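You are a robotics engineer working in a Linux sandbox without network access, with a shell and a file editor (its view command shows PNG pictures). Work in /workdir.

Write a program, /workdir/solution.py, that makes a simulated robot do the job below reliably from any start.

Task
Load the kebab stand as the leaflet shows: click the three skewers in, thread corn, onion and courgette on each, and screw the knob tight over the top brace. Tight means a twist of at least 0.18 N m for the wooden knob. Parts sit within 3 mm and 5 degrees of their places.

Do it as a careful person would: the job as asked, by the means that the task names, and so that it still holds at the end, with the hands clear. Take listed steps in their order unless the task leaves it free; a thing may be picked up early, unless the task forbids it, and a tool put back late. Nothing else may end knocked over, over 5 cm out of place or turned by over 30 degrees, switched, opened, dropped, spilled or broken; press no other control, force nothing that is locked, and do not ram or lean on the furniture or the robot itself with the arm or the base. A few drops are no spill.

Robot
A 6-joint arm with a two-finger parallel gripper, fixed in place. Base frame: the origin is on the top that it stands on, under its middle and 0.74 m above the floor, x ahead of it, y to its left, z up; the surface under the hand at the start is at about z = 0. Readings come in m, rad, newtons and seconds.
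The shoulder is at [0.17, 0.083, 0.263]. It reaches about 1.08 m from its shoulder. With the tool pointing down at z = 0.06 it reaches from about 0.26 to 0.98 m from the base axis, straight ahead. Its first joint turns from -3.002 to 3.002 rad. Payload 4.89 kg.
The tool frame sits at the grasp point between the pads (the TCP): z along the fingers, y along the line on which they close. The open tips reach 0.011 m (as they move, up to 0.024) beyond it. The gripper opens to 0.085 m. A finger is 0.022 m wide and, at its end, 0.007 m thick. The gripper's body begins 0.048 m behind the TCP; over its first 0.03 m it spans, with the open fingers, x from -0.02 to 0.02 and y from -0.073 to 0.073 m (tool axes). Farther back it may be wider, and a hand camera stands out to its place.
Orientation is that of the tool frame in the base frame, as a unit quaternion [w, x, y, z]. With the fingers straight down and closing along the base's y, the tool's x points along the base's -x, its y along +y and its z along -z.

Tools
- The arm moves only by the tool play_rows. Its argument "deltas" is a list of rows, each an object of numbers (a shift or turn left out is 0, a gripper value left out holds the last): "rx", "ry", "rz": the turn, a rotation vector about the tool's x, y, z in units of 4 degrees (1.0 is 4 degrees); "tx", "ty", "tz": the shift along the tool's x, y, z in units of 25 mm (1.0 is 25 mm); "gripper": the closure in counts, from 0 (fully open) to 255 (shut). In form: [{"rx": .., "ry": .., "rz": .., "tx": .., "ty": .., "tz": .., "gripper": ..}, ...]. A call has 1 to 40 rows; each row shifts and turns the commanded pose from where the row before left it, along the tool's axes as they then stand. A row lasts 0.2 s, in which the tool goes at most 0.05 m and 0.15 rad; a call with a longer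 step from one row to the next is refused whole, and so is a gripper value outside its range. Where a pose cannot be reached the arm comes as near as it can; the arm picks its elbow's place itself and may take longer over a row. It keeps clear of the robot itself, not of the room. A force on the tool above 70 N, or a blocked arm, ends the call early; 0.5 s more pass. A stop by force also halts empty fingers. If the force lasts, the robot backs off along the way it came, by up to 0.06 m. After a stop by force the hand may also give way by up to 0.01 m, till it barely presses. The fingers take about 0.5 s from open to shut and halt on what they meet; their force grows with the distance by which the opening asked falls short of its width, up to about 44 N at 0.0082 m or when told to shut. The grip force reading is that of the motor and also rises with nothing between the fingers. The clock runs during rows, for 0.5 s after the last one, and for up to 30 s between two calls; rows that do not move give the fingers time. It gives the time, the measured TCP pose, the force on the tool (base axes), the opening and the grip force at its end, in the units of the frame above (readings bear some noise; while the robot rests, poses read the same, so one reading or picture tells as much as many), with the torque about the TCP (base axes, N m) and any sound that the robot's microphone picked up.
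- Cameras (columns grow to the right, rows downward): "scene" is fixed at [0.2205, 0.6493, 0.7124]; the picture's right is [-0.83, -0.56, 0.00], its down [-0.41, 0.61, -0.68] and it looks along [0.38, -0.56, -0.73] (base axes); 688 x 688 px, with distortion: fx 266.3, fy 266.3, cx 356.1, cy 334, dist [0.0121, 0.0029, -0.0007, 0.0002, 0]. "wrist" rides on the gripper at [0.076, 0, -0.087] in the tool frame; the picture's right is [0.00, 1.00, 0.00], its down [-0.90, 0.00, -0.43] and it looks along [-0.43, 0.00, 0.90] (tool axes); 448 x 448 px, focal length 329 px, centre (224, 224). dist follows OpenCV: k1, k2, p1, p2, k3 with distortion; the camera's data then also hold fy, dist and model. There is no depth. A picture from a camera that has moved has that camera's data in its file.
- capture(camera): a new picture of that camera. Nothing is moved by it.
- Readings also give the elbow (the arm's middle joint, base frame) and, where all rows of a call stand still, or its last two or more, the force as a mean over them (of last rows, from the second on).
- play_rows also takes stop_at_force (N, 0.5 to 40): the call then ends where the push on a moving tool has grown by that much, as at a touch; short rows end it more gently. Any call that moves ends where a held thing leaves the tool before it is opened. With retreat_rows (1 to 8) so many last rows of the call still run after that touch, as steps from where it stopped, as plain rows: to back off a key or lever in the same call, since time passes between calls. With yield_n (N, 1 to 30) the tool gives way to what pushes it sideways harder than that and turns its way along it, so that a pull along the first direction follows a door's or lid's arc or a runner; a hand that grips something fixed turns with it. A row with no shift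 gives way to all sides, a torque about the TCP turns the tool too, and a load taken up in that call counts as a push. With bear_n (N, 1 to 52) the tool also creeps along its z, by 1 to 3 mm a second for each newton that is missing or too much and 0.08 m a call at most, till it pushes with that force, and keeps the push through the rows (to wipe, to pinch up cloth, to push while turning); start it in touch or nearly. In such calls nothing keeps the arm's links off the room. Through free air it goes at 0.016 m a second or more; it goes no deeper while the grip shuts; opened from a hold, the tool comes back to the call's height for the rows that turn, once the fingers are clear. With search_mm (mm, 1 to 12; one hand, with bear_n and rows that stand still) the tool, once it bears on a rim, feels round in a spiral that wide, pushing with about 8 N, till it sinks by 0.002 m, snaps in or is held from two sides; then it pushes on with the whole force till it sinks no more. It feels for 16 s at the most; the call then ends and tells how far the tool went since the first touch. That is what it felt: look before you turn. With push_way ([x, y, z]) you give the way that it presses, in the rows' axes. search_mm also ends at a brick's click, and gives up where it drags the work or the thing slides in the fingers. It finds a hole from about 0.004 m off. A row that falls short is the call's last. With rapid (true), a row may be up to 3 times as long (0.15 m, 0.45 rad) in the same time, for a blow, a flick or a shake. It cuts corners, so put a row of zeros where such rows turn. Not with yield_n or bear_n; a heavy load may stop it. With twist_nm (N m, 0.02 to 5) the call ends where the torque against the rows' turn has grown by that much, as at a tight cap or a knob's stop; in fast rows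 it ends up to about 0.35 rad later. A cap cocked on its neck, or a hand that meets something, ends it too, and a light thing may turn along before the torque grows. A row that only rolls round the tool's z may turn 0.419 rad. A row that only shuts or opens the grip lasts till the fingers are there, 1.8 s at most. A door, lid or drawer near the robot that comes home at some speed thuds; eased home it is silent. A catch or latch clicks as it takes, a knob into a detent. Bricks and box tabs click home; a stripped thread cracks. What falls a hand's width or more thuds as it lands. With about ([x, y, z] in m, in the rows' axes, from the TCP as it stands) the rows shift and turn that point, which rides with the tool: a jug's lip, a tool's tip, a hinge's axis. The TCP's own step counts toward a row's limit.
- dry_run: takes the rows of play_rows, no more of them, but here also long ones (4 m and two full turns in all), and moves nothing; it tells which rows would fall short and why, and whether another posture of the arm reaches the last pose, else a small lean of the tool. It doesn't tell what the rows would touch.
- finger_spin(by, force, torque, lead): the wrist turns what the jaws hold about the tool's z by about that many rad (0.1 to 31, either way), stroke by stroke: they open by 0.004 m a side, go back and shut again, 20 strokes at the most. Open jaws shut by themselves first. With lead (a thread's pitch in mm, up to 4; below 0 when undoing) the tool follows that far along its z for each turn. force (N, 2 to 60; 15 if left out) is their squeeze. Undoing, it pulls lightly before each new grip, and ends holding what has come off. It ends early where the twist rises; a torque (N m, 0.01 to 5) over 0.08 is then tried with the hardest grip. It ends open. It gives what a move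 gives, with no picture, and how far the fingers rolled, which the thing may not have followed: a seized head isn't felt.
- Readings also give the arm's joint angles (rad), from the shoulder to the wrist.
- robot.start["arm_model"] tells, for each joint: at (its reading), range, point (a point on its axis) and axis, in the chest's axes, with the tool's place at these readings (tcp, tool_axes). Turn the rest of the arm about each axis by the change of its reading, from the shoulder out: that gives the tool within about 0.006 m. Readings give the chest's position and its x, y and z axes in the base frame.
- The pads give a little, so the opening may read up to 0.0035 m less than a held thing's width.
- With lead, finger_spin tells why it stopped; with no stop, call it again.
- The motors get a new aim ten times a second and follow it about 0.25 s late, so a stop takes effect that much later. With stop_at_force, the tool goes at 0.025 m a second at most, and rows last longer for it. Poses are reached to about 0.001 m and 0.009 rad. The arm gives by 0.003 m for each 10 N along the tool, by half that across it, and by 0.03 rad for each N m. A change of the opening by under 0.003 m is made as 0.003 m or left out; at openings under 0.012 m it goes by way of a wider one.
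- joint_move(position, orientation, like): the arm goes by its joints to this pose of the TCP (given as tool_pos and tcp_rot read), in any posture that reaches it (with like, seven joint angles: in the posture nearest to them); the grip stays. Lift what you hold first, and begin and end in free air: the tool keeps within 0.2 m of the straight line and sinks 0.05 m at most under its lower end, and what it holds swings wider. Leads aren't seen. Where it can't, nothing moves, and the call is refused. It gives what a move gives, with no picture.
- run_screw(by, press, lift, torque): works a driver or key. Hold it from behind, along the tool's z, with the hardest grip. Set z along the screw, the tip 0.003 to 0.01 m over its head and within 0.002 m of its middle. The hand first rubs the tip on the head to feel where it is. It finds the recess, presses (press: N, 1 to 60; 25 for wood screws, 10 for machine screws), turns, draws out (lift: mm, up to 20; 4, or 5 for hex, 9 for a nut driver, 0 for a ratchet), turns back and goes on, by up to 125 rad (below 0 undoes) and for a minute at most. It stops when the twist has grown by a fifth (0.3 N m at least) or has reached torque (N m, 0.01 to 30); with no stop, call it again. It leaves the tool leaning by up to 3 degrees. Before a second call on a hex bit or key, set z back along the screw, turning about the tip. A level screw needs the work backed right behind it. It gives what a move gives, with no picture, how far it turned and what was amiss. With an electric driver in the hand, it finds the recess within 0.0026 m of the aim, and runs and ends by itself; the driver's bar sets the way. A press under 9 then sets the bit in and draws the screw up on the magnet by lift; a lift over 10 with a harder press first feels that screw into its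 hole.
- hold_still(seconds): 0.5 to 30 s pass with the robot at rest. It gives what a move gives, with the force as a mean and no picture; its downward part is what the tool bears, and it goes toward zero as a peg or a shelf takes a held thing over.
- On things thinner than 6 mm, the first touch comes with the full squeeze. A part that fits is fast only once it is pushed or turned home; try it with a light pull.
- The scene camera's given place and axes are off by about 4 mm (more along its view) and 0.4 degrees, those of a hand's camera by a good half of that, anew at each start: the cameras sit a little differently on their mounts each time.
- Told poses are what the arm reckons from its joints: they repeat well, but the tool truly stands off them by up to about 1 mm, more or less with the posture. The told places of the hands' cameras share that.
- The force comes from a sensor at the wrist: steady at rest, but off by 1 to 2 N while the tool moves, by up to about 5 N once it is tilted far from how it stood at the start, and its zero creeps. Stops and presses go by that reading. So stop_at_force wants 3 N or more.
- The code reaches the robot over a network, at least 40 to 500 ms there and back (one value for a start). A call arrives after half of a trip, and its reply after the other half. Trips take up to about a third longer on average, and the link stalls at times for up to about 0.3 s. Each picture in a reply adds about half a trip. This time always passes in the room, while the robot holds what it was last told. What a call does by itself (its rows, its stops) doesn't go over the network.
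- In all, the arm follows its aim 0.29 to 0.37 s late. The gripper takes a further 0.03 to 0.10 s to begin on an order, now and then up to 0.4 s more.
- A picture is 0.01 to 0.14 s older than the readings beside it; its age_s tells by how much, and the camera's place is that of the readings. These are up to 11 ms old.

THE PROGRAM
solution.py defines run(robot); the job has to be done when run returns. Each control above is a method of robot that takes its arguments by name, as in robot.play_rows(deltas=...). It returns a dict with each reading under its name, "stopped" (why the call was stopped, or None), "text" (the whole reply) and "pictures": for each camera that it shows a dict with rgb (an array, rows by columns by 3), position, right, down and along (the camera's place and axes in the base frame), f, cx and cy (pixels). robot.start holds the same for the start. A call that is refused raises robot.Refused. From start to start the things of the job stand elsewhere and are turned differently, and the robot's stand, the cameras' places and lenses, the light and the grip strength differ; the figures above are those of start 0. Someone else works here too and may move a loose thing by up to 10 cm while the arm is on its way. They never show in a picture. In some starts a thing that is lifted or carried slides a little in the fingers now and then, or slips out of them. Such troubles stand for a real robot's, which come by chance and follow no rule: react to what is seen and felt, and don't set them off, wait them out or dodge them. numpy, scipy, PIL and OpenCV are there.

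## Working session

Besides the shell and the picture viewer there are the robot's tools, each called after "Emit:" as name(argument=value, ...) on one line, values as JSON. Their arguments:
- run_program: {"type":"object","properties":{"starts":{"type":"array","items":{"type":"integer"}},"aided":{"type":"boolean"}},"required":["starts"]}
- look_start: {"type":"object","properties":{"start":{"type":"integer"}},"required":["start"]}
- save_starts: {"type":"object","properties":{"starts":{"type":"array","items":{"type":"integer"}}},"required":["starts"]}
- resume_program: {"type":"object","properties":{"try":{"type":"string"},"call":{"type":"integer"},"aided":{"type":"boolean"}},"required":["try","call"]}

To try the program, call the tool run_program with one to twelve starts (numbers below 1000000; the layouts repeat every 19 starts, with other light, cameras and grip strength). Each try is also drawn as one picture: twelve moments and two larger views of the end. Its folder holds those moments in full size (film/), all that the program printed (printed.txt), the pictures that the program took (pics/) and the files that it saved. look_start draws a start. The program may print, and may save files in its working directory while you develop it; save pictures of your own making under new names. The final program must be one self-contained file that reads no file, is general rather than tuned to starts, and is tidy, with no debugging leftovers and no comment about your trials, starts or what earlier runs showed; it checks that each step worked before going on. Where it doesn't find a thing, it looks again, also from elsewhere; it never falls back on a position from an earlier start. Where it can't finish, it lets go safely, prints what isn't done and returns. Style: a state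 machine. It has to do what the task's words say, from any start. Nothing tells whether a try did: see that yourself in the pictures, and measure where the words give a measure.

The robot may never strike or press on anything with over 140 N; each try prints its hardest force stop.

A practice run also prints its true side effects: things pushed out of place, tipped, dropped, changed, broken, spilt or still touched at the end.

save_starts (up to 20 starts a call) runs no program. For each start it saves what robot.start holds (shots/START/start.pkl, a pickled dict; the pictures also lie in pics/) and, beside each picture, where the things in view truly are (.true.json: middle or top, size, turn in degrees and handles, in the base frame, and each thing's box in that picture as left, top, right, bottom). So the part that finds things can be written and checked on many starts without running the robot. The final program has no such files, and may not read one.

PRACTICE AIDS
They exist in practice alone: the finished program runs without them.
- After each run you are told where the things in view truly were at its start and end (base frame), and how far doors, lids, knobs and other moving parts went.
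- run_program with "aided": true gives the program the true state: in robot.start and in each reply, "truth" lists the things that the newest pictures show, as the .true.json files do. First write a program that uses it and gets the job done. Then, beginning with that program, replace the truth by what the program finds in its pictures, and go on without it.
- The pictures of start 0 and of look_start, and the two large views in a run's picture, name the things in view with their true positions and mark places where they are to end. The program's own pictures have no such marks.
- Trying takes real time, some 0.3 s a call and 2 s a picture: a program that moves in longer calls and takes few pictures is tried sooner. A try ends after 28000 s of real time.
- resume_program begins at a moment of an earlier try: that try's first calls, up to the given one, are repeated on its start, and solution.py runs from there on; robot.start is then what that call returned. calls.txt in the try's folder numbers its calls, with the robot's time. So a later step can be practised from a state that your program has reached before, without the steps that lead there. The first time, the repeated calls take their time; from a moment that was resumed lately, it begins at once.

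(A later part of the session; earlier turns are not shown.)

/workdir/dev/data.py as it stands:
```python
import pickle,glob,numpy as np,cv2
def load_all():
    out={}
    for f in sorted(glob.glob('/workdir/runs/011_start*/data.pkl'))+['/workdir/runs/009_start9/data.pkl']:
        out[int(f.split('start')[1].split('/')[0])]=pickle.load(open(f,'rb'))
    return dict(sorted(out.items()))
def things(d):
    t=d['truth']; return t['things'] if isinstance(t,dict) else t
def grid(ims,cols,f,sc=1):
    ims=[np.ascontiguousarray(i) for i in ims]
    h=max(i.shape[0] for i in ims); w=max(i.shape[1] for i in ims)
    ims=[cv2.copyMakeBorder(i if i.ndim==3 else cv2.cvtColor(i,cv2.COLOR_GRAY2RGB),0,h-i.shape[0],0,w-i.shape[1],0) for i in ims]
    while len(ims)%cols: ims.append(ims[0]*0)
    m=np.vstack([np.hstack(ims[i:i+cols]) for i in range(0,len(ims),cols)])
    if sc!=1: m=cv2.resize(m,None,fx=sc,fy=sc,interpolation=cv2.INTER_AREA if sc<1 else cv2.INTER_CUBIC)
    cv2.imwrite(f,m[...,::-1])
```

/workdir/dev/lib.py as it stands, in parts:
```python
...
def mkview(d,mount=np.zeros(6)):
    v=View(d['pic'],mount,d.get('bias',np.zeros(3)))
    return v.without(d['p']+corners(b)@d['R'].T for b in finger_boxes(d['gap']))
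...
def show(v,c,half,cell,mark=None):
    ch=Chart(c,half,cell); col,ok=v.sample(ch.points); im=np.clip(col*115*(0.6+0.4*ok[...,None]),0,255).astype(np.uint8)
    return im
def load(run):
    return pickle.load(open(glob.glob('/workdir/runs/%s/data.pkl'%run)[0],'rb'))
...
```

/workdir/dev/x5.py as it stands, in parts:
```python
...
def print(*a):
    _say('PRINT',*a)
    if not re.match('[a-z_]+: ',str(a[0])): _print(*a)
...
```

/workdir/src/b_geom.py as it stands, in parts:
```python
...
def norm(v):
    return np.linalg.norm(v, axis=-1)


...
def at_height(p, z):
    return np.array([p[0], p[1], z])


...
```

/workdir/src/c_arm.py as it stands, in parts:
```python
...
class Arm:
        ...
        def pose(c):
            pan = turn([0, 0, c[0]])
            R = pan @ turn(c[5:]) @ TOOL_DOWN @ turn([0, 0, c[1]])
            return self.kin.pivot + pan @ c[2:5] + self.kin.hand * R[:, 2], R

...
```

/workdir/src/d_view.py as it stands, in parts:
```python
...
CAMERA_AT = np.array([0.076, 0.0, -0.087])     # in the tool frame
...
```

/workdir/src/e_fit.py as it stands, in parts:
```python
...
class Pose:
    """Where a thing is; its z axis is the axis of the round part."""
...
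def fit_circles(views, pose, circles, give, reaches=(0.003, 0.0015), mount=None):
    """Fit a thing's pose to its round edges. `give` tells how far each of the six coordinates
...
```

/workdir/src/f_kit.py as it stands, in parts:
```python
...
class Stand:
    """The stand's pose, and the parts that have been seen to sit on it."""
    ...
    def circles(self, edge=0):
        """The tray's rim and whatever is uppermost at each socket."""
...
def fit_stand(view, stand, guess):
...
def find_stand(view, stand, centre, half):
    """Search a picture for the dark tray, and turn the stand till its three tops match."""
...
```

```bash
cd /workdir && cp solution.py dev/final_057.py; ls runs/057_start85 runs/057_start85/pics | head -30; ls runs/057_start88/pics | wc -l; cat dev/raw.py dev/lib.py; head -30 runs/057_start88/calls.txt
```

```text
runs/057_start85:
calls.txt
film
film.png
pics
printed.txt
solution.py

runs/057_start85/pics:
000_scene.json
000_scene.png
000_wrist.json
000_wrist.png
006_wrist.json
006_wrist.png
010_wrist.json
010_wrist.png
013_wrist.json
013_wrist.png
018_wrist.json
018_wrist.png
022_wrist.json
022_wrist.png
026_wrist.json
026_wrist.png
030_wrist.json
030_wrist.png
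034_wrist.json
034_wrist.png
038_wrist.json
136
import sys; sys.path.insert(0,'/workdir/dev')
from data import *
# usage: raw.py cols scale RUN i,j,k
ims=[]
for i in sys.argv[4].split(','):
    im=cv2.imread('/workdir/runs/%s/pics/%03d_wrist.png'%(sys.argv[3],int(i)))[...,::-1].copy()
    ims.append(cv2.putText(im,i,(2,14),0,0.5,(255,255,0)))
grid(ims,int(sys.argv[1]),'/workdir/dev/v.png',float(sys.argv[2]))
import sys,glob; sys.path.insert(0,'/workdir/dev')
from data import *
exec(''.join(open(f).read() for f in sorted(glob.glob('/workdir/src/[a-z]_*.py'))))
np.set_printoptions(precision=4,suppress=True,linewidth=200)
def mkview(d,mount=np.zeros(6)):
    v=View(d['pic'],mount,d.get('bias',np.zeros(3)))
    return v.without(d['p']+corners(b)@d['R'].T for b in finger_boxes(d['gap']))
def _say(*a): pass
View.footprint=lambda s,z:s.slide(s.origin+s.axes@[0,-0.1,1],z*UP)
def show(v,c,half,cell,mark=None):
    ch=Chart(c,half,cell); col,ok=v.sample(ch.points); im=np.clip(col*115*(0.6+0.4*ok[...,None]),0,255).astype(np.uint8)
    return im
def load(run):
    return pickle.load(open(glob.glob('/workdir/runs/%s/data.pkl'%run)[0],'rb'))
def lview(d): return mkview(d,d['mount'])
def lab(im,t,sc=1): return cv2.putText(np.ascontiguousarray(cv2.resize(im,None,fx=sc,fy=sc)),t,(2,14),0,0.5,(255,255,0))
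1 1.3 s play_rows
2 2.4 s joint_move
3 2.7 s dry_run
4 4.3 s play_rows
5 4.6 s capture
6 6.8 s dry_run
7 9.5 s play_rows
8 9.7 s capture
9 12.1 s dry_run
10 15.3 s play_rows
11 15.5 s capture
12 16.7 s dry_run
13 19.6 s play_rows
14 19.8 s capture
15 21.2 s dry_run
16 26.3 s play_rows
17 26.5 s capture
18 29.7 s dry_run
19 32.6 s play_rows
20 32.8 s capture
21 34.4 s dry_run
22 38.1 s play_rows
23 38.4 s capture
24 40.0 s dry_run
25 42.7 s play_rows
26 42.9 s capture
27 43.4 s dry_run
28 48.2 s play_rows
29 48.4 s capture
30 50.0 s play_rows
```

```bash
cd /workdir && cat src/d_view* src/e_fit*
```

```text
# ---------------------------------------------------------------- pictures

CAMERA_AT = np.array([0.076, 0.0, -0.087])     # in the tool frame
TABLE_BLUE = np.array([0.78, 1.0, 1.11])


def tip_reach(gap):
    """How far the finger tips stand beyond the TCP at this opening."""
    return np.sqrt(0.057 ** 2 - (gap / 2 - 0.006) ** 2) - 0.0328


def finger_boxes(gap):
    """Both fingers as (low corner, high corner) boxes in the tool frame."""
    half, tip = gap / 2, tip_reach(gap)
    left = [((-0.011, half, tip - 0.018), (0.011, half + 0.008, tip)),
            ((-0.012, half, tip - 0.040), (0.012, half + 0.018, tip - 0.018)),
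            ((-0.020, half, tip - 0.070), (0.020, 0.050 + 0.27 * gap, tip - 0.040))]
    return left + [((a[0], -b[1], a[2]), (b[0], -a[1], b[2])) for a, b in left]


def corners(box):
    return np.array(list(itertools.product(*zip(*box))))


class View:
    """A picture with its camera, whose stated pose is corrected by `mount` along its own axes
    and by `bias` along the base's."""

    def __init__(self, picture, mount=np.zeros(6), bias=np.zeros(3)):
        self.picture, self.bias = picture, bias
        self.rgb = np.asarray(picture["rgb"], np.float32)
        self.stated = np.array([picture[k] for k in ("right", "down", "along")], float).T
        self.mount(mount)
        self.clear = np.ones(self.rgb.shape[:2], np.float32)
        self.shades = {}
        self.balance()

    def mount(self, correction):
        self.origin = self.picture["position"] - self.bias + self.stated @ correction[:3]
        self.axes = self.stated @ turn(correction[3:])

    def balance(self):
        """Scale the colours so that the blue table looks the same in any light, and so that
        white stands out from it even where the picture is overexposed."""
        smooth = cv2.GaussianBlur(self.rgb, (0, 0), 1.5)
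        r, g, b = np.moveaxis(smooth, -1, 0)
        bluish = (b > 1.17 * r) & (g > 1.12 * r) & (b > 0.93 * g) & (g > 0.6 * np.median(g))
        table = np.median(smooth[bluish], 0) if bluish.mean() > 0.01 else 110 * TABLE_BLUE
        rgb = self.rgb if table[1] > 60 else cv2.GaussianBlur(self.rgb, (0, 0), 0.8)    # dark means grainy
        glare = np.clip((rgb.min(-1, keepdims=True) - 205) / 45, 0, 1) * max(table[1] / 160 - 1, 0)
        self.colour = (rgb * (1 + glare) * TABLE_BLUE / table).astype(np.float32)

    def without(self, clouds):
        """A copy that leaves out of account what the hulls of these clouds of points cover."""
        view = copy.copy(self)
        view.clear = self.clear.copy()
        for points in clouds:
            ahead = points[(points - self.origin) @ self.axes[:, 2] > 0.01]
            if len(ahead):
                hull = cv2.convexHull(np.round(self.pixels(ahead)).astype(np.int32))
                cv2.fillConvexPoly(view.clear, hull, 0.0)
                cv2.polylines(view.clear, [hull], True, 0.0, 9)
        return view

    def pixels(self, points):
        x, y, z = np.moveaxis((points - self.origin) @ self.axes, -1, 0)
        behind = z < 1e-3
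        x, y = (np.where(behind, 3.0, np.clip(v / np.maximum(z, 1e-3), -3, 3)) for v in (x, y))
        k1, k2, p1, p2, k3 = self.picture.get("dist", np.zeros(5))
        s = np.minimum(x * x + y * y, 4.0)
        radial = 1 + s * (k1 + s * (k2 + s * k3))
        u = x * radial + 2 * p1 * x * y + p2 * (s + 2 * x * x)
        v = y * radial + p1 * (s + 2 * y * y) + 2 * p2 * x * y
        f = self.picture["f"]
        return np.stack([self.picture["cx"] - 0.5 + f * u,
                         self.picture["cy"] - 0.5 + self.picture.get("fy", f) * v], -1)

    def sample(self, points):
        """Colours at a 2-D array of points in space, and whether each is in plain sight."""
        uv = self.pixels(points).astype(np.float32)
        colour = cv2.remap(self.colour, uv, None, cv2.INTER_CUBIC, borderMode=cv2.BORDER_REPLICATE)
        return np.maximum(colour, 0.01), cv2.remap(self.clear, uv, None, cv2.INTER_LINEAR) > 0.99

    def share(self, shade, points):
        """How well a 2-D array of points matches a shade, from 0 to 1; NaN where hidden."""
        if shade not in self.shades:
            self.shades[shade] = np.float32(shade(cv2.GaussianBlur(self.colour, (0, 0), 0.7) + 0.01))
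        shown = np.where(self.clear > 0, self.shades[shade], np.float32("nan"))
        return cv2.remap(shown, self.pixels(points).astype(np.float32), None, cv2.INTER_LINEAR,
                         borderValue=np.nan)

    def covers(self, points):
        """Which of a 2-D array of points the picture shows well: not steeply, not at its edge."""
        inside = ndimage.binary_erosion(self.clear, iterations=14).astype(np.float32)
        shown = cv2.remap(inside, self.pixels(points).astype(np.float32), None, cv2.INTER_NEAREST)
        return (shown > 0) & (self.slant(points) < deg(42))

    def slide(self, points, anchor, normal=UP):
        """Move points along their lines of sight onto a plane."""
        rays = points - self.origin
        return self.origin + rays * (((anchor - self.origin) @ normal) / (rays @ normal))[..., None]

    def slant(self, points):
        """How far from the vertical the lines of sight to these points are."""
        return np.arctan2(flat_distance(points, self.origin), self.origin[2] - points[..., 2])


class Chart:
    """A square, level grid of points, for pictures redrawn as if seen from straight above."""

    def __init__(self, centre, half, cell):
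        self.cell = cell
        ticks = np.arange(-round(half / cell), round(half / cell) + 1) * cell
        x, y = np.meshgrid(ticks, ticks, indexing="ij")
        self.points = np.asarray(centre, float) + np.stack([x, y, 0 * x], -1)

    def ring_mean(self, image, inner, outer):
        n = int(np.ceil(outer / self.cell))
        r = np.hypot(*np.mgrid[-n:n + 1, -n:n + 1]) * self.cell
        kernel = np.clip(np.minimum(outer - r, r - inner if inner else 1) / self.cell + 0.5, 0, 1)
        return cv2.filter2D(image.astype(np.float32), -1, kernel / kernel.sum())

    def peaks(self, score, floor, spacing, most=12):
        top = score == ndimage.maximum_filter(score, size=2 * int(spacing / self.cell) + 1)
        found = np.argwhere(top & (score > floor))
        return [self.points[i, j] for i, j in sorted(found, key=lambda ij: -score[tuple(ij)])[:most]]


def rings(centre, radii, count=48, axis=UP):
    """Points on concentric circles: an array of radii by bearings by 3."""
    spokes = level(np.arange(count) * 2 * np.pi / count) @ swing(axis).T
    return centre + np.asarray(radii)[:, None, None] * spokes


def light(colour):
    return colour.mean(-1)


def blueness(colour):
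    return (colour[..., 2] - colour[..., 0]) / (colour[..., 2] + colour[..., 0])


def shade_of(*ranges):
    """A test for colours within any of these ranges of red/green, blue/green and lightness."""
    def shade(colour):
        tones = np.dstack([colour[..., ::2] / colour[..., 1:2], light(colour)])
        inside = [(np.minimum(tones - low, high - tones) / [0.12, 0.08, 0.35]).min(-1)
                  for low, high in ranges]
        return np.clip(np.max(inside, 0) + 0.5, 0, 1)
    return shade


def thin(colour):
    """A test for narrow things that differ from the ground by more than a shadow does."""
    ground = cv2.medianBlur(np.uint8(np.clip(100 * colour, 1, 255)), 25) / 100
    ratio = np.log((colour + 0.1) / (ground + 0.1))
    shadow = np.clip(light(ratio), -0.35, 0)
    contrast = np.hypot(light(ratio) - shadow, 1.5 * norm(ratio - light(ratio)[..., None]))
    contrast = cv2.GaussianBlur(contrast, (0, 0), 0.7)
    return np.clip(3 * contrast / np.maximum(cv2.dilate(contrast, np.ones((5, 5))), 0.22) - 0.8, 0, 1)


STEEL = shade_of(((0.86, 0.82, 0.80), (1.16, 1.10, 9.00)))
YELLOW = shade_of(((0.90, 0.00, 0.20), (1.60, 0.60, 9.00)), ((0.95, 0.00, 1.30), (1.11, 0.80, 9.00)))
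PURPLE = shade_of(((0.92, 1.03, 0.15), (3.00, 3.00, 9.00)))
GREEN = shade_of(((0.00, 0.40, 0.15), (1.02, 0.93, 9.00)), ((0.00, 0.40, 0.10), (0.68, 1.10, 0.70)))
BROWN = shade_of(((1.04, 0.76, 0.10), (1.45, 0.97, 1.05)))

# ---------------------------------------------------------------- measuring round edges

@dataclass
class Pose:
    """Where a thing is; its z axis is the axis of the round part."""
    origin: np.ndarray
    axes: np.ndarray = field(default_factory=lambda: np.eye(3))

    @property
    def axis(self):
        return self.axes[:, 2]

    @property
    def yaw(self):
        return bearing(self.axes[:, 0])

    @property
    def tilt(self):
        return np.arccos(np.clip(self.axis[2], -1, 1))

    def point(self, local):
        return self.origin + np.asarray(local, float) @ self.axes.T

    def changed(self, by):
        """Shifted and turned along its own axes."""
        return Pose(self.point(by[:3]), self.axes @ turn(by[3:]))

    def seen_from(self, p, R):
        return Pose(R.T @ (self.origin - p), R.T @ self.axes)

    def carried_by(self, p, R):
        return Pose(p + R @ self.origin, R @ self.axes)


def green(colour):
    return colour[..., 1]


def blue(colour):
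    return colour[..., 2]


def whiteness(colour):
    return colour.min(-1)


def not_blue(colour):
    return -2 * blueness(colour)


@dataclass
class Circle:
    """A round edge of a thing, across which `signal` falls on the way out."""
    centre: tuple
    radius: float
    signal: object = green
    oval: float = 0.0        # how far it may be out of round
    depth: float = 0.0       # for an outline: the height of the cylinder below it
    band: float = 0.002      # how wide the surfaces on its two sides are


@dataclass
class Fit:
    pose: Pose
    support: np.ndarray      # for each circle, the share of its edge that was found in place
    error: float
    radii: np.ndarray
    mount: np.ndarray


SPOKES = 64


def edge_points(view, pose, circle, reach):
    """Lines of sight to a circle's edge (camera frame), searched within `reach` of its guess."""
    step = 0.0002
    centre = pose.point(np.array(circle.centre) - circle.depth / 2 * UP)
    pixel = norm(centre - view.origin) / view.picture["f"]
    span = int(max(circle.band, 1.5 * pixel) / step)
    n = int(reach / step) + span
    points = rings(centre, circle.radius + np.arange(-n, n + 1) * step, SPOKES, pose.axis)
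    ends = view.slide(centre + circle.depth / 2 * pose.axis, centre, pose.axis) - centre
    points += np.sign((points[-1] - centre) @ ends)[:, None] * ends
    colour, clear = view.sample(points)
    signal = circle.signal(colour)
    broad = ndimage.correlate1d(signal, np.r_[np.ones(span), 0, -np.ones(span)] / span, axis=0)
    sharp = -ndimage.gaussian_filter1d(signal, 0.6 * pixel / step, axis=0, order=1)
    coarse = span + np.argmax(broad[span:-span], 0)
    near = abs(np.arange(len(signal))[:, None] - coarse) <= max(0.0008, pixel) / step
    best = np.clip(np.argmax(np.where(near, sharp, -9), 0), 1, len(signal) - 2)
    spoke = np.arange(SPOKES)
    a, b, c = (sharp[best + k, spoke] for k in (-1, 0, 1))
    good = ((b >= a) & (b >= c) & (broad[coarse, spoke] > 0.1)
            & ndimage.minimum_filter1d(clear, 2 * span, axis=0)[best, spoke])
    between = (a - c) / np.minimum(2 * (a - 2 * b + c), -1e-9)
    found = points[best, spoke] + between[:, None] * (points[1] - points[0])
    return (found[good] - view.origin) @ view.axes, clear[n].sum()


def edge_offsets(view, pose, circle, rays, shape):
    """How far outside a circle these lines of sight pass."""
    points = view.origin + rays @ view.axes.T

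    def in_plane(drop):
        centre = pose.point(np.array(circle.centre) - drop * UP)
        return ((view.slide(points, centre, pose.axis) - centre) @ pose.axes)[:, :2]

    out = in_plane(0.0)
    if circle.depth:
        down = in_plane(circle.depth) - out
        out = out + down * np.clip(-(out * down).sum(1) / (down * down).sum(1), 0, 1)[:, None]
    twice = 2 * np.arctan2(out[:, 1], out[:, 0])
    return norm(out) - circle.radius - shape @ [np.ones_like(twice), np.cos(twice), np.sin(twice)]


def fit_circles(views, pose, circles, give, reaches=(0.003, 0.0015), mount=None):
    """Fit a thing's pose to its round edges. `give` tells how far each of the six coordinates
    may be off (0: it is known). With `mount`, the camera's mounting is fitted as well."""
    pairs = list(itertools.product(views, enumerate(circles)))
    scale = np.r_[give, np.repeat([0.003, deg(0.3)], 3) * (mount is not None),
                  np.ravel([(0.0006, c.oval, c.oval) for c in circles])]
    free = scale > 0
    values = np.zeros(len(scale))
    if mount is not None:
        values[6:12] = mount
        for view in views:
            view.mount(mount)

    def offsets(x):
        values[free] = x * scale[free]
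        if mount is not None:
            for view in views:
                view.mount(values[6:12])
        shapes, moved = values[12:].reshape(-1, 3), pose.changed(values[:6])
        return [edge_offsets(view, moved, circle, points, shapes[k])
                for (view, (k, circle)), (points, _) in zip(pairs, edges)]

    def cost(x, tolerance):
        off = np.concatenate(offsets(x)) / tolerance
        return np.r_[np.sign(off) * np.sqrt(np.log1p(off ** 2)), stiffness * x]

    stiffness = np.r_[np.ones(6), np.full(6, 5.0), np.ones(3 * len(circles))][free]
    for reach in reaches:
        now = pose.changed(values[:6])
        edges = [edge_points(view, now, circle, reach) for view, (_, circle) in pairs]
        rest = offsets(least_squares(cost, values[free] / scale[free], args=(reach / 5,),
                                     xtol=1e-5, ftol=1e-5, x_scale="jac").x)
    hits, seen = np.zeros((2, len(circles)))
    for (_, (k, circle)), (_, visible), off in zip(pairs, edges, rest):
        hits[k] += (abs(off) < 0.0008 + circle.oval / 2).sum()
        seen[k] += max(visible, SPOKES / 2)
    rest = np.concatenate(rest)
    return Fit(pose.changed(values[:6]), hits / seen, np.median(abs(rest)) if len(rest) else 1.0,
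               values[12::3] + [c.radius for c in circles], values[6:12].copy())
```

```bash
cd /workdir && cat src/f_kit*
```

```text
# ---------------------------------------------------------------- the kit

PITCH_RADIUS = 0.0535       # of the sockets round the post, and of the brace's eyes
PLACES = PITCH_RADIUS * level(np.arange(3) * 2 * np.pi / 3)
TRAY_RADIUS, SOCKET_TOP, POST_TOP = 0.0888, 0.0237, 0.156
ROD, PEG = 0.114, 0.023     # a skewer's length above and below the top of its collar
THREAD, THREAD_PITCH = 34, 1.25     # how far the knob turns to its seat, and mm per turn
BOARD_TOP = 0.008
RACK_PITCH = 0.055          # between the holes of the block that the skewers stand in
RACK_TOP = np.mgrid[-0.026:0.026:7j, -0.026:0.026:7j, 0.024:0.024:1j].reshape(3, -1).T     # round a hole


@dataclass(eq=False)
class Kind:
    """A kind of part. Its origin is the middle of its top face (a skewer's: of its collar)."""
    name: str
    count: int
    top: float          # height of that face where the part waits
    seat: float         # and on the stand
    width: float        # between the pads
    grip: float         # where the TCP holds it, above that face
    edges: list         # sets of circles to measure it by; a second serves where gloss hides the first
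    body: list          # upright cylinders: (centre of the top, radius, height)
    shades: tuple = ()  # of these cylinders

    @property
    def depth(self):
        return max(height - top[2] for top, _, height in self.body)

    @property
    def middle(self):
        """The height of the middle of its first and thickest cylinder."""
        return self.body[0][0][2] - self.body[0][2] / 2


def slice_kind(name, height, seat, width, grip, shade, *edges):
    return Kind(name, 3, height, seat, width, grip,
                [[Circle((0, 0, 0), radius, signal, radius / 30)] for radius, signal in edges],
                [(0 * UP, width / 2, height)], (shade,))


SKEWER = Kind("skewer", 3, 0.032, 0.034, 0.005, 0.072, [[Circle((0, 0, 0), 0.0129, blue)]],
              [(0 * UP, 0.0125, 0.008), (-0.008 * UP, 0.0035, PEG - 0.008), (ROD * UP, 0.0025, ROD)],
              (STEEL, STEEL, thin))
CORN = slice_kind("corn wheel", 0.030, 0.064, 0.044, 0.004, YELLOW, (0.0135, blue), (0.0215, green))
ONION = slice_kind("onion slice", 0.024, 0.088, 0.043, 0.008, PURPLE, (0.0202, green))
COURGETTE = slice_kind("courgette slice", 0.027, 0.115, 0.041, 0.005, GREEN, (0.0200, green))
BRACE = Kind("top brace", 1, 0.018, 0.148, 0.032, 0.012,
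             [[Circle((0, 0, 0), 0.0157, whiteness)]
              + [Circle(eye - 0.014 * UP, 0.0098, whiteness) for eye in PLACES]],
             [(0 * UP, 0.016, 0.018)]
             + [(eye * out - 0.014 * UP, 0.009, 0.004) for eye in PLACES for out in (0.6, 1)])
KNOB = Kind("knob", 1, 0.031, 0.179, 0.032, 0.002,
            [[Circle((0, 0, -0.003), 0.0152, not_blue, depth=0.016)]],
            [(-0.001 * UP, 0.0155, 0.020), (-0.021 * UP, 0.009, 0.010)], (BROWN, YELLOW))
SLICES = (CORN, ONION, COURGETTE)
SLICE_RIM = Circle((0, 0, 0), 0.021, oval=0.0008)
LEAFLET_ORDER = (SKEWER, *SLICES, BRACE, KNOB)


def surface(pose, body):
    """Points on the walls of a thing's cylinders."""
    return pose.point(np.vstack([
        rings(np.array(top) - drop * UP, [radius], max(6, int(radius * 900)))[0]
        for top, radius, height in body for drop in np.linspace(0, height, 2 + int(height / 0.01))]))


@dataclass(eq=False)
class Part:
    kind: Kind
    pose: Pose
    stray: bool = False     # it has fallen or tipped, and is known by its outline only

    def surface(self):
        return surface(self.pose, self.kind.body)


class Stand:
    """The stand's pose, and the parts that have been seen to sit on it."""

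    def __init__(self, pose):
        self.pose = pose
        self.loads = []     # (kind, place) in the order of loading; the post is place None

    def seat(self, kind, place):
        offset = 0 if place is None else PLACES[place]
        return Pose(self.pose.point(offset + kind.seat * UP), self.pose.axes)

    def free_places(self, kind):
        return [place for place in (range(3) if kind.count == 3 else [None])
                if (kind, place) not in self.loads]

    def uppermost(self, place):
        return next((kind for kind, at in reversed(self.loads) if at == place), None)

    def circles(self, edge=0):
        """The tray's rim and whatever is uppermost at each socket."""
        circles = [Circle((0, 0, 0.016), TRAY_RADIUS, not_blue)]
        for place, offset in enumerate(PLACES):
            kind = self.uppermost(place)
            circles.append(replace(kind.edges[edge][0], centre=offset + kind.seat * UP) if kind
                           else Circle(offset + SOCKET_TOP * UP, 0.0103))
        return circles

    def columns(self):
        """Clouds of points: on the post, on what each place carries, and on each of the brace's arms."""
        clouds = {None: [surface(self.pose, [(POST_TOP * UP, 0.006, POST_TOP)])]}
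        for kind, place in self.loads:
            if kind is BRACE:
                hub, *arms = kind.body
                for k in range(0, len(arms), 2):
                    clouds[kind, k] = [surface(self.seat(kind, place), [hub, *arms[k:k + 2]])]
            else:
                clouds.setdefault(place, []).append(surface(self.seat(kind, place), kind.body))
        return [np.vstack(cloud) for cloud in clouds.values()]

    def surface(self):
        body = [(0.018 * UP, TRAY_RADIUS, 0.018)] + [(at + SOCKET_TOP * UP, 0.01, 0.01) for at in PLACES]
        return np.vstack([surface(self.pose, body), *self.columns()])


# ---------------------------------------------------------------- finding things

def is_table(colour):
    return blueness(colour) > 0.08


def which_slice(view, pose):
    """By the skin at its rim and on its side: purple, or else bright yellow or dark green."""
    points = rings(pose.origin, [0.008, 0.016, 0.021, 0.021], axis=pose.axis)
    points[3] -= 0.006 * pose.axis
    colour, clear = view.sample(points)
    clear[3] &= np.vecdot(unit(points[2] - pose.origin), unit(view.origin - points[3])) > 0.05
    (core, flesh), skin = np.median(colour[:2], 1), colour[2:][clear[2:]]
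    purple = np.median((skin[:, 0] + skin[:, 2]) / skin[:, 1]) if len(skin) else np.nan
    if not purple < 1.86:
        return ONION if purple > 2 and flesh[2] > 0.87 * flesh[1] else None
    red, _, blu = (skin / core).T
    return CORN if red.mean() + 0.46 * np.percentile(red - blu, 85) > 0.8 else COURGETTE


def shows_brass(view, point):
    """From above, the knob's neck shows only when the knob has tipped over."""
    return np.nan_to_num(view.share(YELLOW, rings(point, np.linspace(0.004, 0.022, 10)))).mean() > 0.03


def candidates(view, chart):
    """Spots in a picture that look like loose parts: (kind, point); any slice counts as onion."""
    colour, clear = view.sample(chart.points)
    red, grn, blu = np.moveaxis(colour, -1, 0)
    bright, table, mean = light(colour), is_table(colour), chart.ring_mean
    wood = (red > 0.88 * grn) & (blu < 0.88 * grn)
    brown = (red > grn) & (red > 1.12 * blu) & (bright < 1.3)
    core, face = mean(bright, 0.006, 0.0115), mean(bright, 0.012, 0.017)
    hole = (core - mean(bright, 0, 0.003)) * (core > 1.15)
    pale = ndimage.grey_closing(bright, 3) > 1.1    # bridges an onion's dark rings
    collar = mean(blu, 0.004, 0.011)
    white = (bright > 1.05) & (blu > 0.9 * grn) & ~table
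    scores = (
        (BRACE, hole * (mean(white, 0.007, 0.012) > 0.8) * (mean(white, 0.02, 0.04) < 0.5), 0.2),
        (ONION, hole * (mean(pale, 0.006, 0.017) > 0.85) * (face - mean(bright, 0.024, 0.029) > 0.15), 0.2),
        (SKEWER, (collar - mean(blu, 0.014, 0.019)) * (collar > 1.15)
         * (mean(wood, 0.015, 0.022) > 0.6), 0.3),
        (KNOB, mean(brown, 0, 0.021) * (mean(brown, 0, 0.011) > 0.8)
         * (mean(table, 0.024, 0.032) > 0.55), 0.4))
    in_sight = (mean(clear, 0, 0.022) > 0.92) & (view.slant(chart.points) < deg(48))
    return [(kind, point) for kind, score, floor in scores
            for point in chart.peaks(score * in_sight, floor, 0.016)]


def fit_part(views, kind, pose, rise=0.0, tilt=0.0, reaches=(0.0035, 0.0012)):
    """Fit a part's pose to the pictures; None if they do not show such a part there."""
    for circles in kind.edges:
        fit = fit_circles(views, pose, circles,
                          [0.003, 0.003, rise, tilt, tilt, 0.05 * (kind is BRACE)], reaches)
        if fit.support.mean() > 0.6 and abs(fit.radii[0] - circles[0].radius) < 0.0016:
            return fit.pose
    return None


def fit_slice(view, point):
    """The kind and the pose of the slice near a point, or None for both."""
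    rim = fit_circles([view], Pose(point), [SLICE_RIM], [0.003, 0.003, 0, 0.1, 0.1, 0], (0.0035,))
    kind = rim.support[0] > 0.55 and which_slice(view, rim.pose)
    if not kind:
        return None, None
    guess = Pose(view.slide(rim.pose.origin, (kind.top + BOARD_TOP / 2) * UP), rim.pose.axes)
    return kind, fit_part([view], kind, guess, tilt=0.1)


def fit_brace(view, point):
    """The brace with its hub near a point, flat on the table or propped up on one side."""
    fits = []
    for rise, tilt in [(0, 0 * UP)] + [(0.015, 0.3 * way) for way in level(deg(np.arange(0, 360, 60)))]:
        hub = Pose(view.slide(point, (BRACE.top + rise) * UP), turn(tilt))
        arms = rings(hub.point(-0.014 * UP), np.linspace(0.03, 0.06, 8), 120, hub.axis)
        threefold = np.fft.fft(whiteness(view.sample(arms)[0]).mean(0))[3] / 120
        if abs(threefold) > 0.04:
            guess = hub.changed(np.r_[0, 0, 0, -np.angle(threefold) / 3 * UP])
            fits.append(fit_circles([view], guess, BRACE.edges[0],
                                    [0.003, 0.003, rise, *[10 * rise] * 2, 0.05], (0.006, 0.003, 0.0012)))
            if not rise and fits[0].support.min() > 0.6:
                break
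    best = max(fits, key=lambda fit: fit.support.sum(), default=None)
    return best.pose if best and best.support.mean() > 0.6 else None


def find_parts(view, chart):
    """The loose parts that one picture shows within a chart."""
    parts = []
    for kind, point in candidates(view, chart):
        if any(flat_distance(view.slide(point, part.pose.origin), part.pose.origin) < 0.02
               for part in parts):
            continue
        if kind is BRACE:
            pose = fit_brace(view, point)
        elif kind in SLICES:
            kind, pose = fit_slice(view, point)
        elif kind is KNOB and view.slant(point) < deg(30) and shows_brass(view, point):
            continue
        else:
            middle = view.slide(point, (0.017 if kind is KNOB else kind.top) * UP)
            pose = fit_part([view], kind, Pose(at_height(middle, kind.top)))
        if pose:
            parts.append(Part(kind, pose))
    return parts


def measure_part(views, sightings, kind):
    """A part's pose from several pictures, given where each of them alone shows it."""
    sight = [unit(pose.origin - view.origin) for view, pose in zip(views, sightings)]
    across = [np.eye(3) - np.outer(way, way) for way in sight]
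    centre = np.linalg.solve(sum(across), sum(a @ pose.origin for a, pose in zip(across, sightings)))
    guess = Pose(centre, sightings[-1].axes if kind is BRACE else np.eye(3))
    pose = fit_part(views, kind, guess, 0.005, 0.2 * (kind in (*SLICES, BRACE)), (0.003, 0.0015, 0.001))
    if pose and pose.tilt < deg(5):
        floor = min((0, BOARD_TOP), key=lambda z: abs(z + kind.top - pose.origin[2]))
        lying = abs(floor + kind.top - pose.origin[2]) < 0.003
        flat = Pose(views[-1].slide(pose.origin, (floor + kind.top) * UP) if lying else pose.origin,
                    turn(pose.yaw * UP))
        pose = fit_part(views[-1:], kind, flat, reaches=(0.0015,))
    return pose


def fit_stand(view, stand, guess):
    for edge in (0, -1):
        fit = fit_circles([view], guess, stand.circles(edge), [0.005, 0.005, 0, 0, 0, 0.1],
                          (0.005, 0.003, 0.0012))
        if fit.support[0] > 0.25 and np.sort(fit.support[1:])[1] > 0.5:
            return fit.pose
    return None


def find_stand(view, stand, centre, half):
    """Search a picture for the dark tray, and turn the stand till its three tops match."""
    chart = Chart(at_height(centre, 0.016), half, 0.002)
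    colour, clear = view.sample(chart.points)
    dark = (light(colour) < 0.8) & ~is_table(colour) & clear

    def share(mask, inner, outer):
        return chart.ring_mean(mask & clear, inner, outer) / (chart.ring_mean(clear, inner, outer) + 0.1)

    score = share(dark, 0.066, 0.088) * share(~dark, 0.089, 0.10)
    for point in chart.peaks(score, 0.3, 0.05, 3):
        def brightness(pose):
            return sum(light(view.sample(rings(pose.point(c.centre), [0.75 * c.radius], 16))[0]).mean()
                       - light(view.sample(rings(pose.point(c.centre), [c.radius + 0.004], 16))[0]).mean()
                       for c in stand.circles(-1)[1:])

        rim = fit_circles([view], Pose(at_height(point, 0)), stand.circles()[:1],
                          [0.01, 0.01, 0, 0, 0, 0], (0.008, 0.003)).pose
        turns = [Pose(rim.origin, turn((stand.pose.yaw + yaw) * UP)) for yaw in deg(np.arange(-57, 61, 3))]
        pose = fit_stand(view, stand, max(turns, key=brightness))
        if pose:
            return pose
    return None


def fit_held(view, kind, pose):
    """The pose of a round part that has slid down between the fingers; None if it seems not to have."""
    def fit(slide):
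        guess = pose.changed(np.r_[-slide * UP, 0, 0, 0])
        face = np.median(view.sample(rings(guess.origin, [0.6 * edge.radius], axis=pose.axis))[0][0], 0)
        circle = replace(edge, signal=lambda colour: -norm(colour - face))
        return fit_circles([view], guess, [circle], [0.0001, 0.0004, 0.004, 0, 0, 0], (0.003, 0.001))

    edge = SLICE_RIM if kind is CORN else kind.edges[0][0]
    best = max(map(fit, np.arange(0, 0.06 if kind is SKEWER else 0.02, 0.004)), key=lambda fit: fit.support[0])
    return best.pose if best.support[0] > 0.6 and (pose.origin - best.pose.origin) @ pose.axis > 0.002 else None


def fit_held_brace(view, pose):
    """The pose of the brace between the fingers, where it may have slid or turned; None if unclear."""
    fits = [fit_circles([view], pose.changed(np.r_[-slide * UP, yaw * UP]), BRACE.edges[0],
                        [0.002, 0.002, 0.003, 0, 0, 0.05], (0.004, 0.002, 0.001))
            for slide, yaw in itertools.product((0, 0.006, 0.012), deg([0, -7, 7]))]
    best = max(fits, key=lambda fit: fit.support.sum())
    return best.pose if best.support[0] > 0.45 and best.support[1:].max() > 0.6 else None


def height_over_seat(view, kind, seat):
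    """How far above its seat on the stand a picture shows a part; None if it is not there."""
    rises = np.arange(0, 0.04 if kind in SLICES else 0.02, 0.006)
    for rise, (edge, *_) in itertools.product(rises, kind.edges):
        fit = fit_circles([view], seat.changed(np.r_[rise * UP, 0, 0, 0]), [edge],
                          [0.001, 0.001, 0.002, 0, 0, 0])
        if (fit.support[0] > 0.48 and abs(fit.radii[0] - edge.radius) < 0.0013
                and flat_distance(fit.pose.origin, seat.origin) < 0.003
                and (kind not in SLICES or which_slice(view, fit.pose) is kind)):
            return fit.pose.origin[2] - seat.origin[2]
    return None
```

```bash
cd /workdir && python3 dev/raw.py 4 0.8 057_start88 5,8,11,14,17,20,23,26,29,32,35,38 2>&1 | tail -3; ls runs/057_start88/pics | head -40 | tr '\n' ' '; cat dev/data.py dev/pics.py
```

```text
    im=cv2.imread('/workdir/runs/%s/pics/%03d_wrist.png'%(sys.argv[3],int(i)))[...,::-1].copy()
       ~~~~~~~~~~~~~~~~~~~~~~~~~~~~~~~~~~~~~~~~~~~~~~~~~~~~~~~~~~~~~~~~~~~~~~~^^^^^^^^^^
TypeError: 'NoneType' object is not subscriptable
000_scene.json 000_scene.png 000_wrist.json 000_wrist.png 005_wrist.json 005_wrist.png 009_wrist.json 009_wrist.png 013_wrist.json 013_wrist.png 017_wrist.json 017_wrist.png 021_wrist.json 021_wrist.png 025_wrist.json 025_wrist.png 029_wrist.json 029_wrist.png 032_wrist.json 032_wrist.png 036_wrist.json 036_wrist.png 043_wrist.json 043_wrist.png 047_wrist.json 047_wrist.png 053_wrist.json 053_wrist.png 057_wrist.json 057_wrist.png 063_wrist.json 063_wrist.png 067_wrist.json 067_wrist.png 073_wrist.json 073_wrist.png 078_wrist.json 078_wrist.png 084_wrist.json 084_wrist.png import pickle,glob,numpy as np,cv2
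def load_all():
    out={}
    for f in sorted(glob.glob('/workdir/runs/011_start*/data.pkl'))+['/workdir/runs/009_start9/data.pkl']:
        out[int(f.split('start')[1].split('/')[0])]=pickle.load(open(f,'rb'))
    return dict(sorted(out.items()))
def things(d):
    t=d['truth']; return t['things'] if isinstance(t,dict) else t
def grid(ims,cols,f,sc=1):
    ims=[np.ascontiguousarray(i) for i in ims]
    h=max(i.shape[0] for i in ims); w=max(i.shape[1] for i in ims)
    ims=[cv2.copyMakeBorder(i if i.ndim==3 else cv2.cvtColor(i,cv2.COLOR_GRAY2RGB),0,h-i.shape[0],0,w-i.shape[1],0) for i in ims]
    while len(ims)%cols: ims.append(ims[0]*0)
    m=np.vstack([np.hstack(ims[i:i+cols]) for i in range(0,len(ims),cols)])
    if sc!=1: m=cv2.resize(m,None,fx=sc,fy=sc,interpolation=cv2.INTER_AREA if sc<1 else cv2.INTER_CUBIC)
    cv2.imwrite(f,m[...,::-1])
exec(open('/workdir/dev/lib.py').read())
# usage: pics.py cols scale run:i,j,k ...
ims=[]
for a in sys.argv[3:]:
    r,ii=a.split(':'); L=load(r)['log']
    for i in ii.split(','): ims.append(lab(L[int(i)]['pic']['rgb'],'%s %s %s'%(r,i,L[int(i)]['tag'])))
grid(ims,int(sys.argv[1]),'/workdir/dev/v.png',float(sys.argv[2]))
```

```bash
cd /workdir && python3 dev/raw.py 4 0.8 057_start88 5,9,13,17,21,25,29,32,36,43,47,53 2>&1 | tail -3; cat runs/057_start88/pics/005_wrist.json; sed -n 30,50p runs/057_start88/calls.txt
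```

```text
{"position": [0.4037, -0.0878, 0.456], "right": [0.2468, 0.9691, -0.0006], "down": [0.8728, -0.222, 0.4347], "along": [0.4211, -0.1078, -0.9005], "f": 329.1, "cx": 224.0, "cy": 224.0, "age_s": 0.035}30 50.0 s play_rows
31 51.1 s joint_move
32 51.4 s dry_run
33 56.3 s play_rows
34 56.5 s capture
35 56.9 s dry_run
36 61.8 s play_rows
37 61.9 s capture
38 63.5 s play_rows
39 64.7 s joint_move
40 64.9 s dry_run
41 69.8 s play_rows
42 70.0 s capture
43 70.4 s dry_run
44 75.3 s play_rows
45 75.5 s capture
46 77.3 s play_rows
47 78.4 s joint_move
48 78.7 s dry_run
49 83.5 s play_rows
50 83.7 s capture
```

View /workdir/dev/v.png

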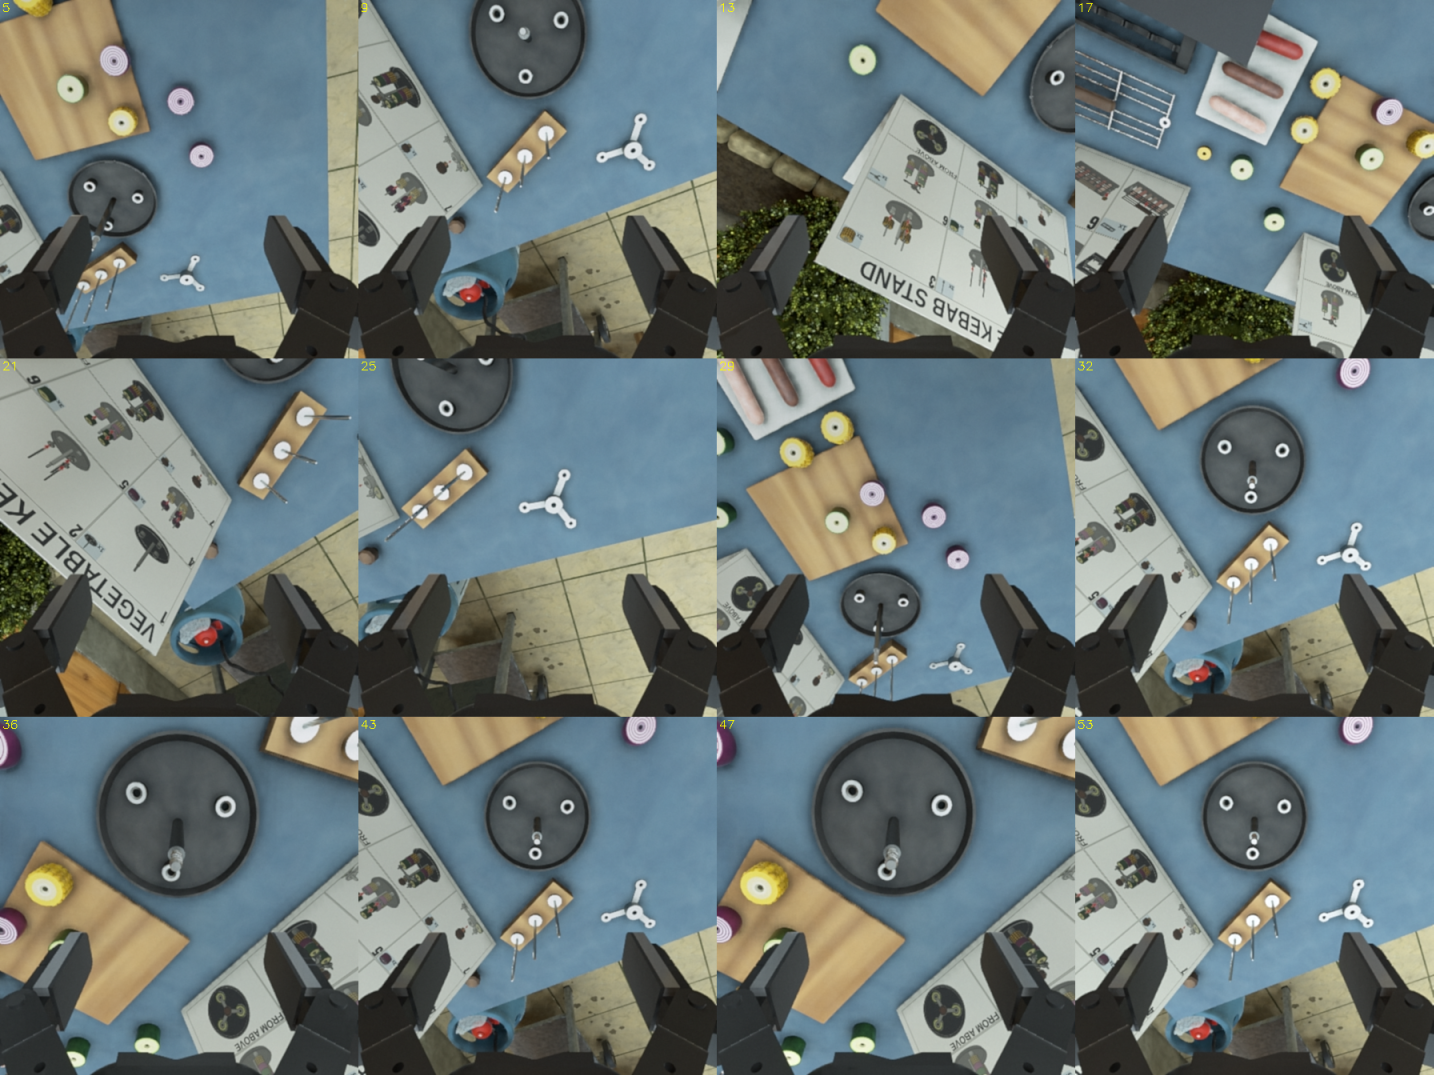

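```bash
cd /workdir && cat >> dev/lib.py <<'EOF'
import json
def rawpic(run,i,cam='wrist'):
    j=json.load(open('/workdir/runs/%s/pics/%03d_%s.json'%(run,i,cam)))
    j={k:(np.array(v) if isinstance(v,list) else v) for k,v in j.items()}
    j['rgb']=cv2.imread('/workdir/runs/%s/pics/%03d_%s.png'%(run,i,cam))[...,::-1].copy()
    return j
def rawview(run,i,gap=0.085):
    j=rawpic(run,i)
    C=np.array([j['right'],j['down'],j['along']]).T
    T=np.array([[0,1,0],[-0.9,0,-0.43],[-0.43,0,0.9]]).T; T/=np.linalg.norm(T,axis=0)
    R=C@T.T; p=j['position']-R@CAMERA_AT
    return mkview(dict(pic=j,p=p,R=R,gap=gap))
def rawids(run):
    return sorted(int(f.split('/')[-1][:3]) if f.split('/')[-1][3]=='_' else int(f.split('/')[-1][:4]) for f in glob.glob('/workdir/runs/%s/pics/*_wrist.png'%run))
EOF
cat > dev/t1.py <<'EOF'
exec(open('/workdir/dev/lib.py').read())
run='057_start88'
st=Stand(Pose(np.zeros(3)))
v=rawview(run,32); pose=find_stand(v,st,np.array([0.625,-0.28,0]),0.25); print(pose)
st.pose=pose
ims=[]
for i in (29,32,36,43,47):
    v=rawview(run,i)
    fit=fit_circles([v],pose,st.circles(),[0.005, 0.005, 0, 0, 0, 0.1],(0.005, 0.003, 0.0012))
    print(i,fit.support,fit.pose.origin,fit.radii,fit.error, fit_stand(v,st,pose) is not None, find_stand(v,st,pose.origin,0.25) is not None)
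    im=show(v,at_height(pose.origin,0.016),0.11,0.0005)
    ims.append(im)
grid(ims,3,'/workdir/dev/v.png',1)
EOF
python3 dev/t1.py
```

```text
Pose(origin=array([ 0.6272, -0.28  ,  0.    ]), axes=array([[ 0.8657,  0.5006,  0.    ],
       [-0.5006,  0.8657,  0.    ],
       [ 0.    ,  0.    ,  1.    ]]))
29 [0.4688 0.5781 0.625  0.8125] [ 0.6247 -0.2778  0.    ] [0.0878 0.0113 0.0113 0.0112] 0.00043345861097180923 True True
32 [0.9688 0.7188 0.4219 0.5781] [ 0.6272 -0.28    0.    ] [0.0874 0.0102 0.0105 0.0109] 0.0004786484469379614 True True
36 [0.0938 0.3594 0.5156 0.5469] [ 0.6257 -0.2802  0.    ] [0.0872 0.0101 0.0108 0.0095] 0.0007802483036998346 False False
43 [1.     0.6719 0.6094 0.4531] [ 0.6271 -0.2806  0.    ] [0.0873 0.0101 0.01   0.01  ] 0.000454398497526667 True True
47 [0.0156 0.25   0.3594 0.7812] [ 0.626  -0.2799  0.    ] [0.0879 0.0108 0.0111 0.01  ] 0.0008463794243198739 False False
```

View /workdir/dev/v.png

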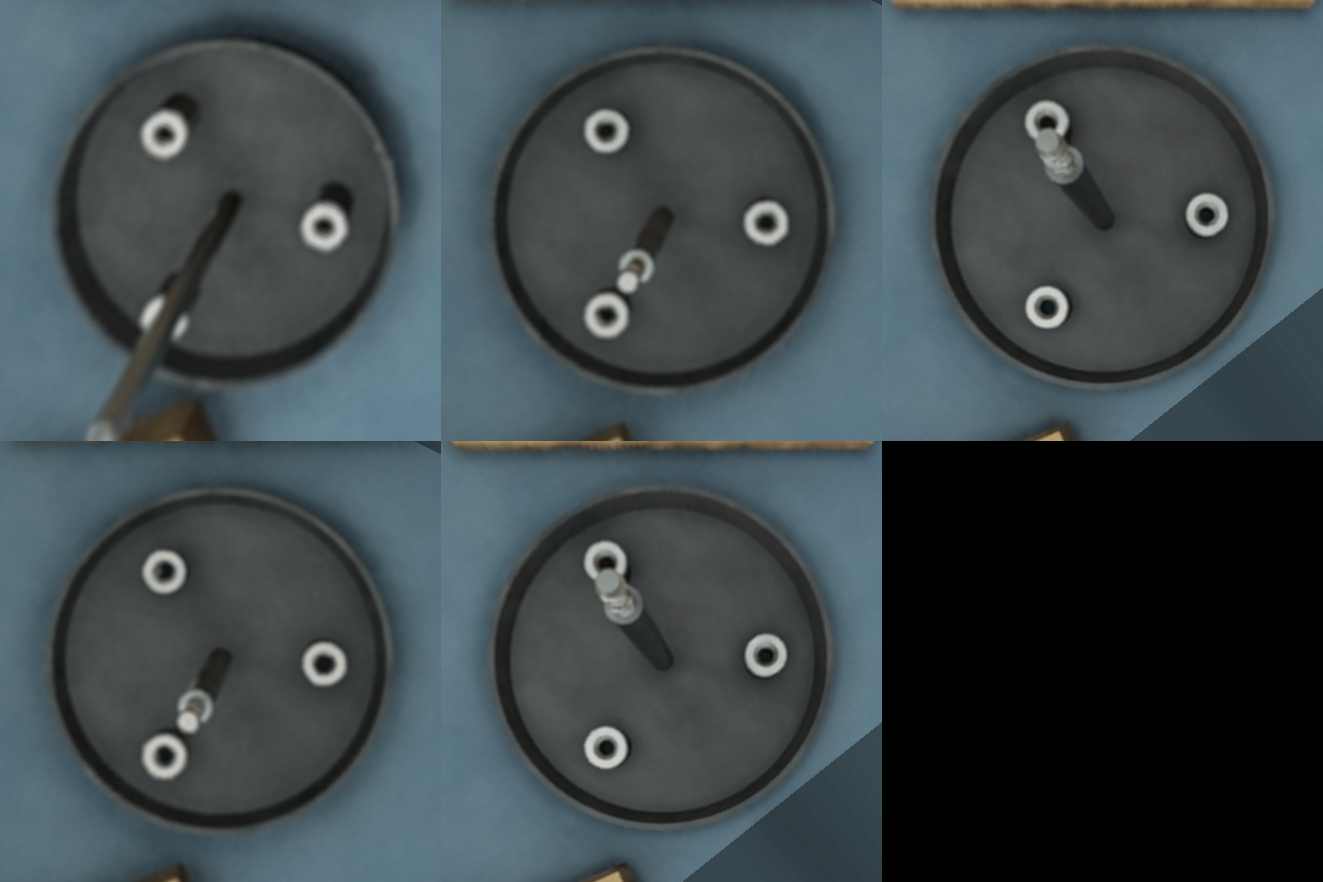

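```bash
cd /workdir && cat > dev/t2.py <<'EOF'
exec(open('/workdir/dev/lib.py').read())
run='057_start85'
ids=rawids(run); print(ids)
EOF
python3 dev/t2.py; python3 dev/raw.py 4 0.8 057_start85 0,6,10,13,18,22,26,30,34,38
```

```text
[0, 6, 10, 13, 18, 22, 26, 30, 34, 38, 42, 50, 54, 57, 61, 65, 71, 82, 89, 97, 101, 106, 115, 123, 131, 134, 139, 149, 156, 163, 167, 172, 176, 179, 182, 186, 189, 192, 195, 199, 202, 215, 225, 228, 231, 235, 238, 241, 244, 248, 253, 259, 262, 265, 269, 272, 277, 281, 284, 287, 290, 293, 297, 300, 314, 319, 324, 327, 331, 334, 337, 340, 343, 347, 350, 353, 356, 359, 367, 370, 373, 376, 379, 383, 387, 390, 393, 400, 405, 408, 411, 414, 417, 421, 424, 427, 430, 443, 447, 450, 453, 456, 461, 466, 469, 473, 476, 479, 482, 485, 488, 492, 503, 506, 511, 516, 519, 523, 526, 529, 534, 537, 540, 543, 547, 556, 559, 562, 565]
```

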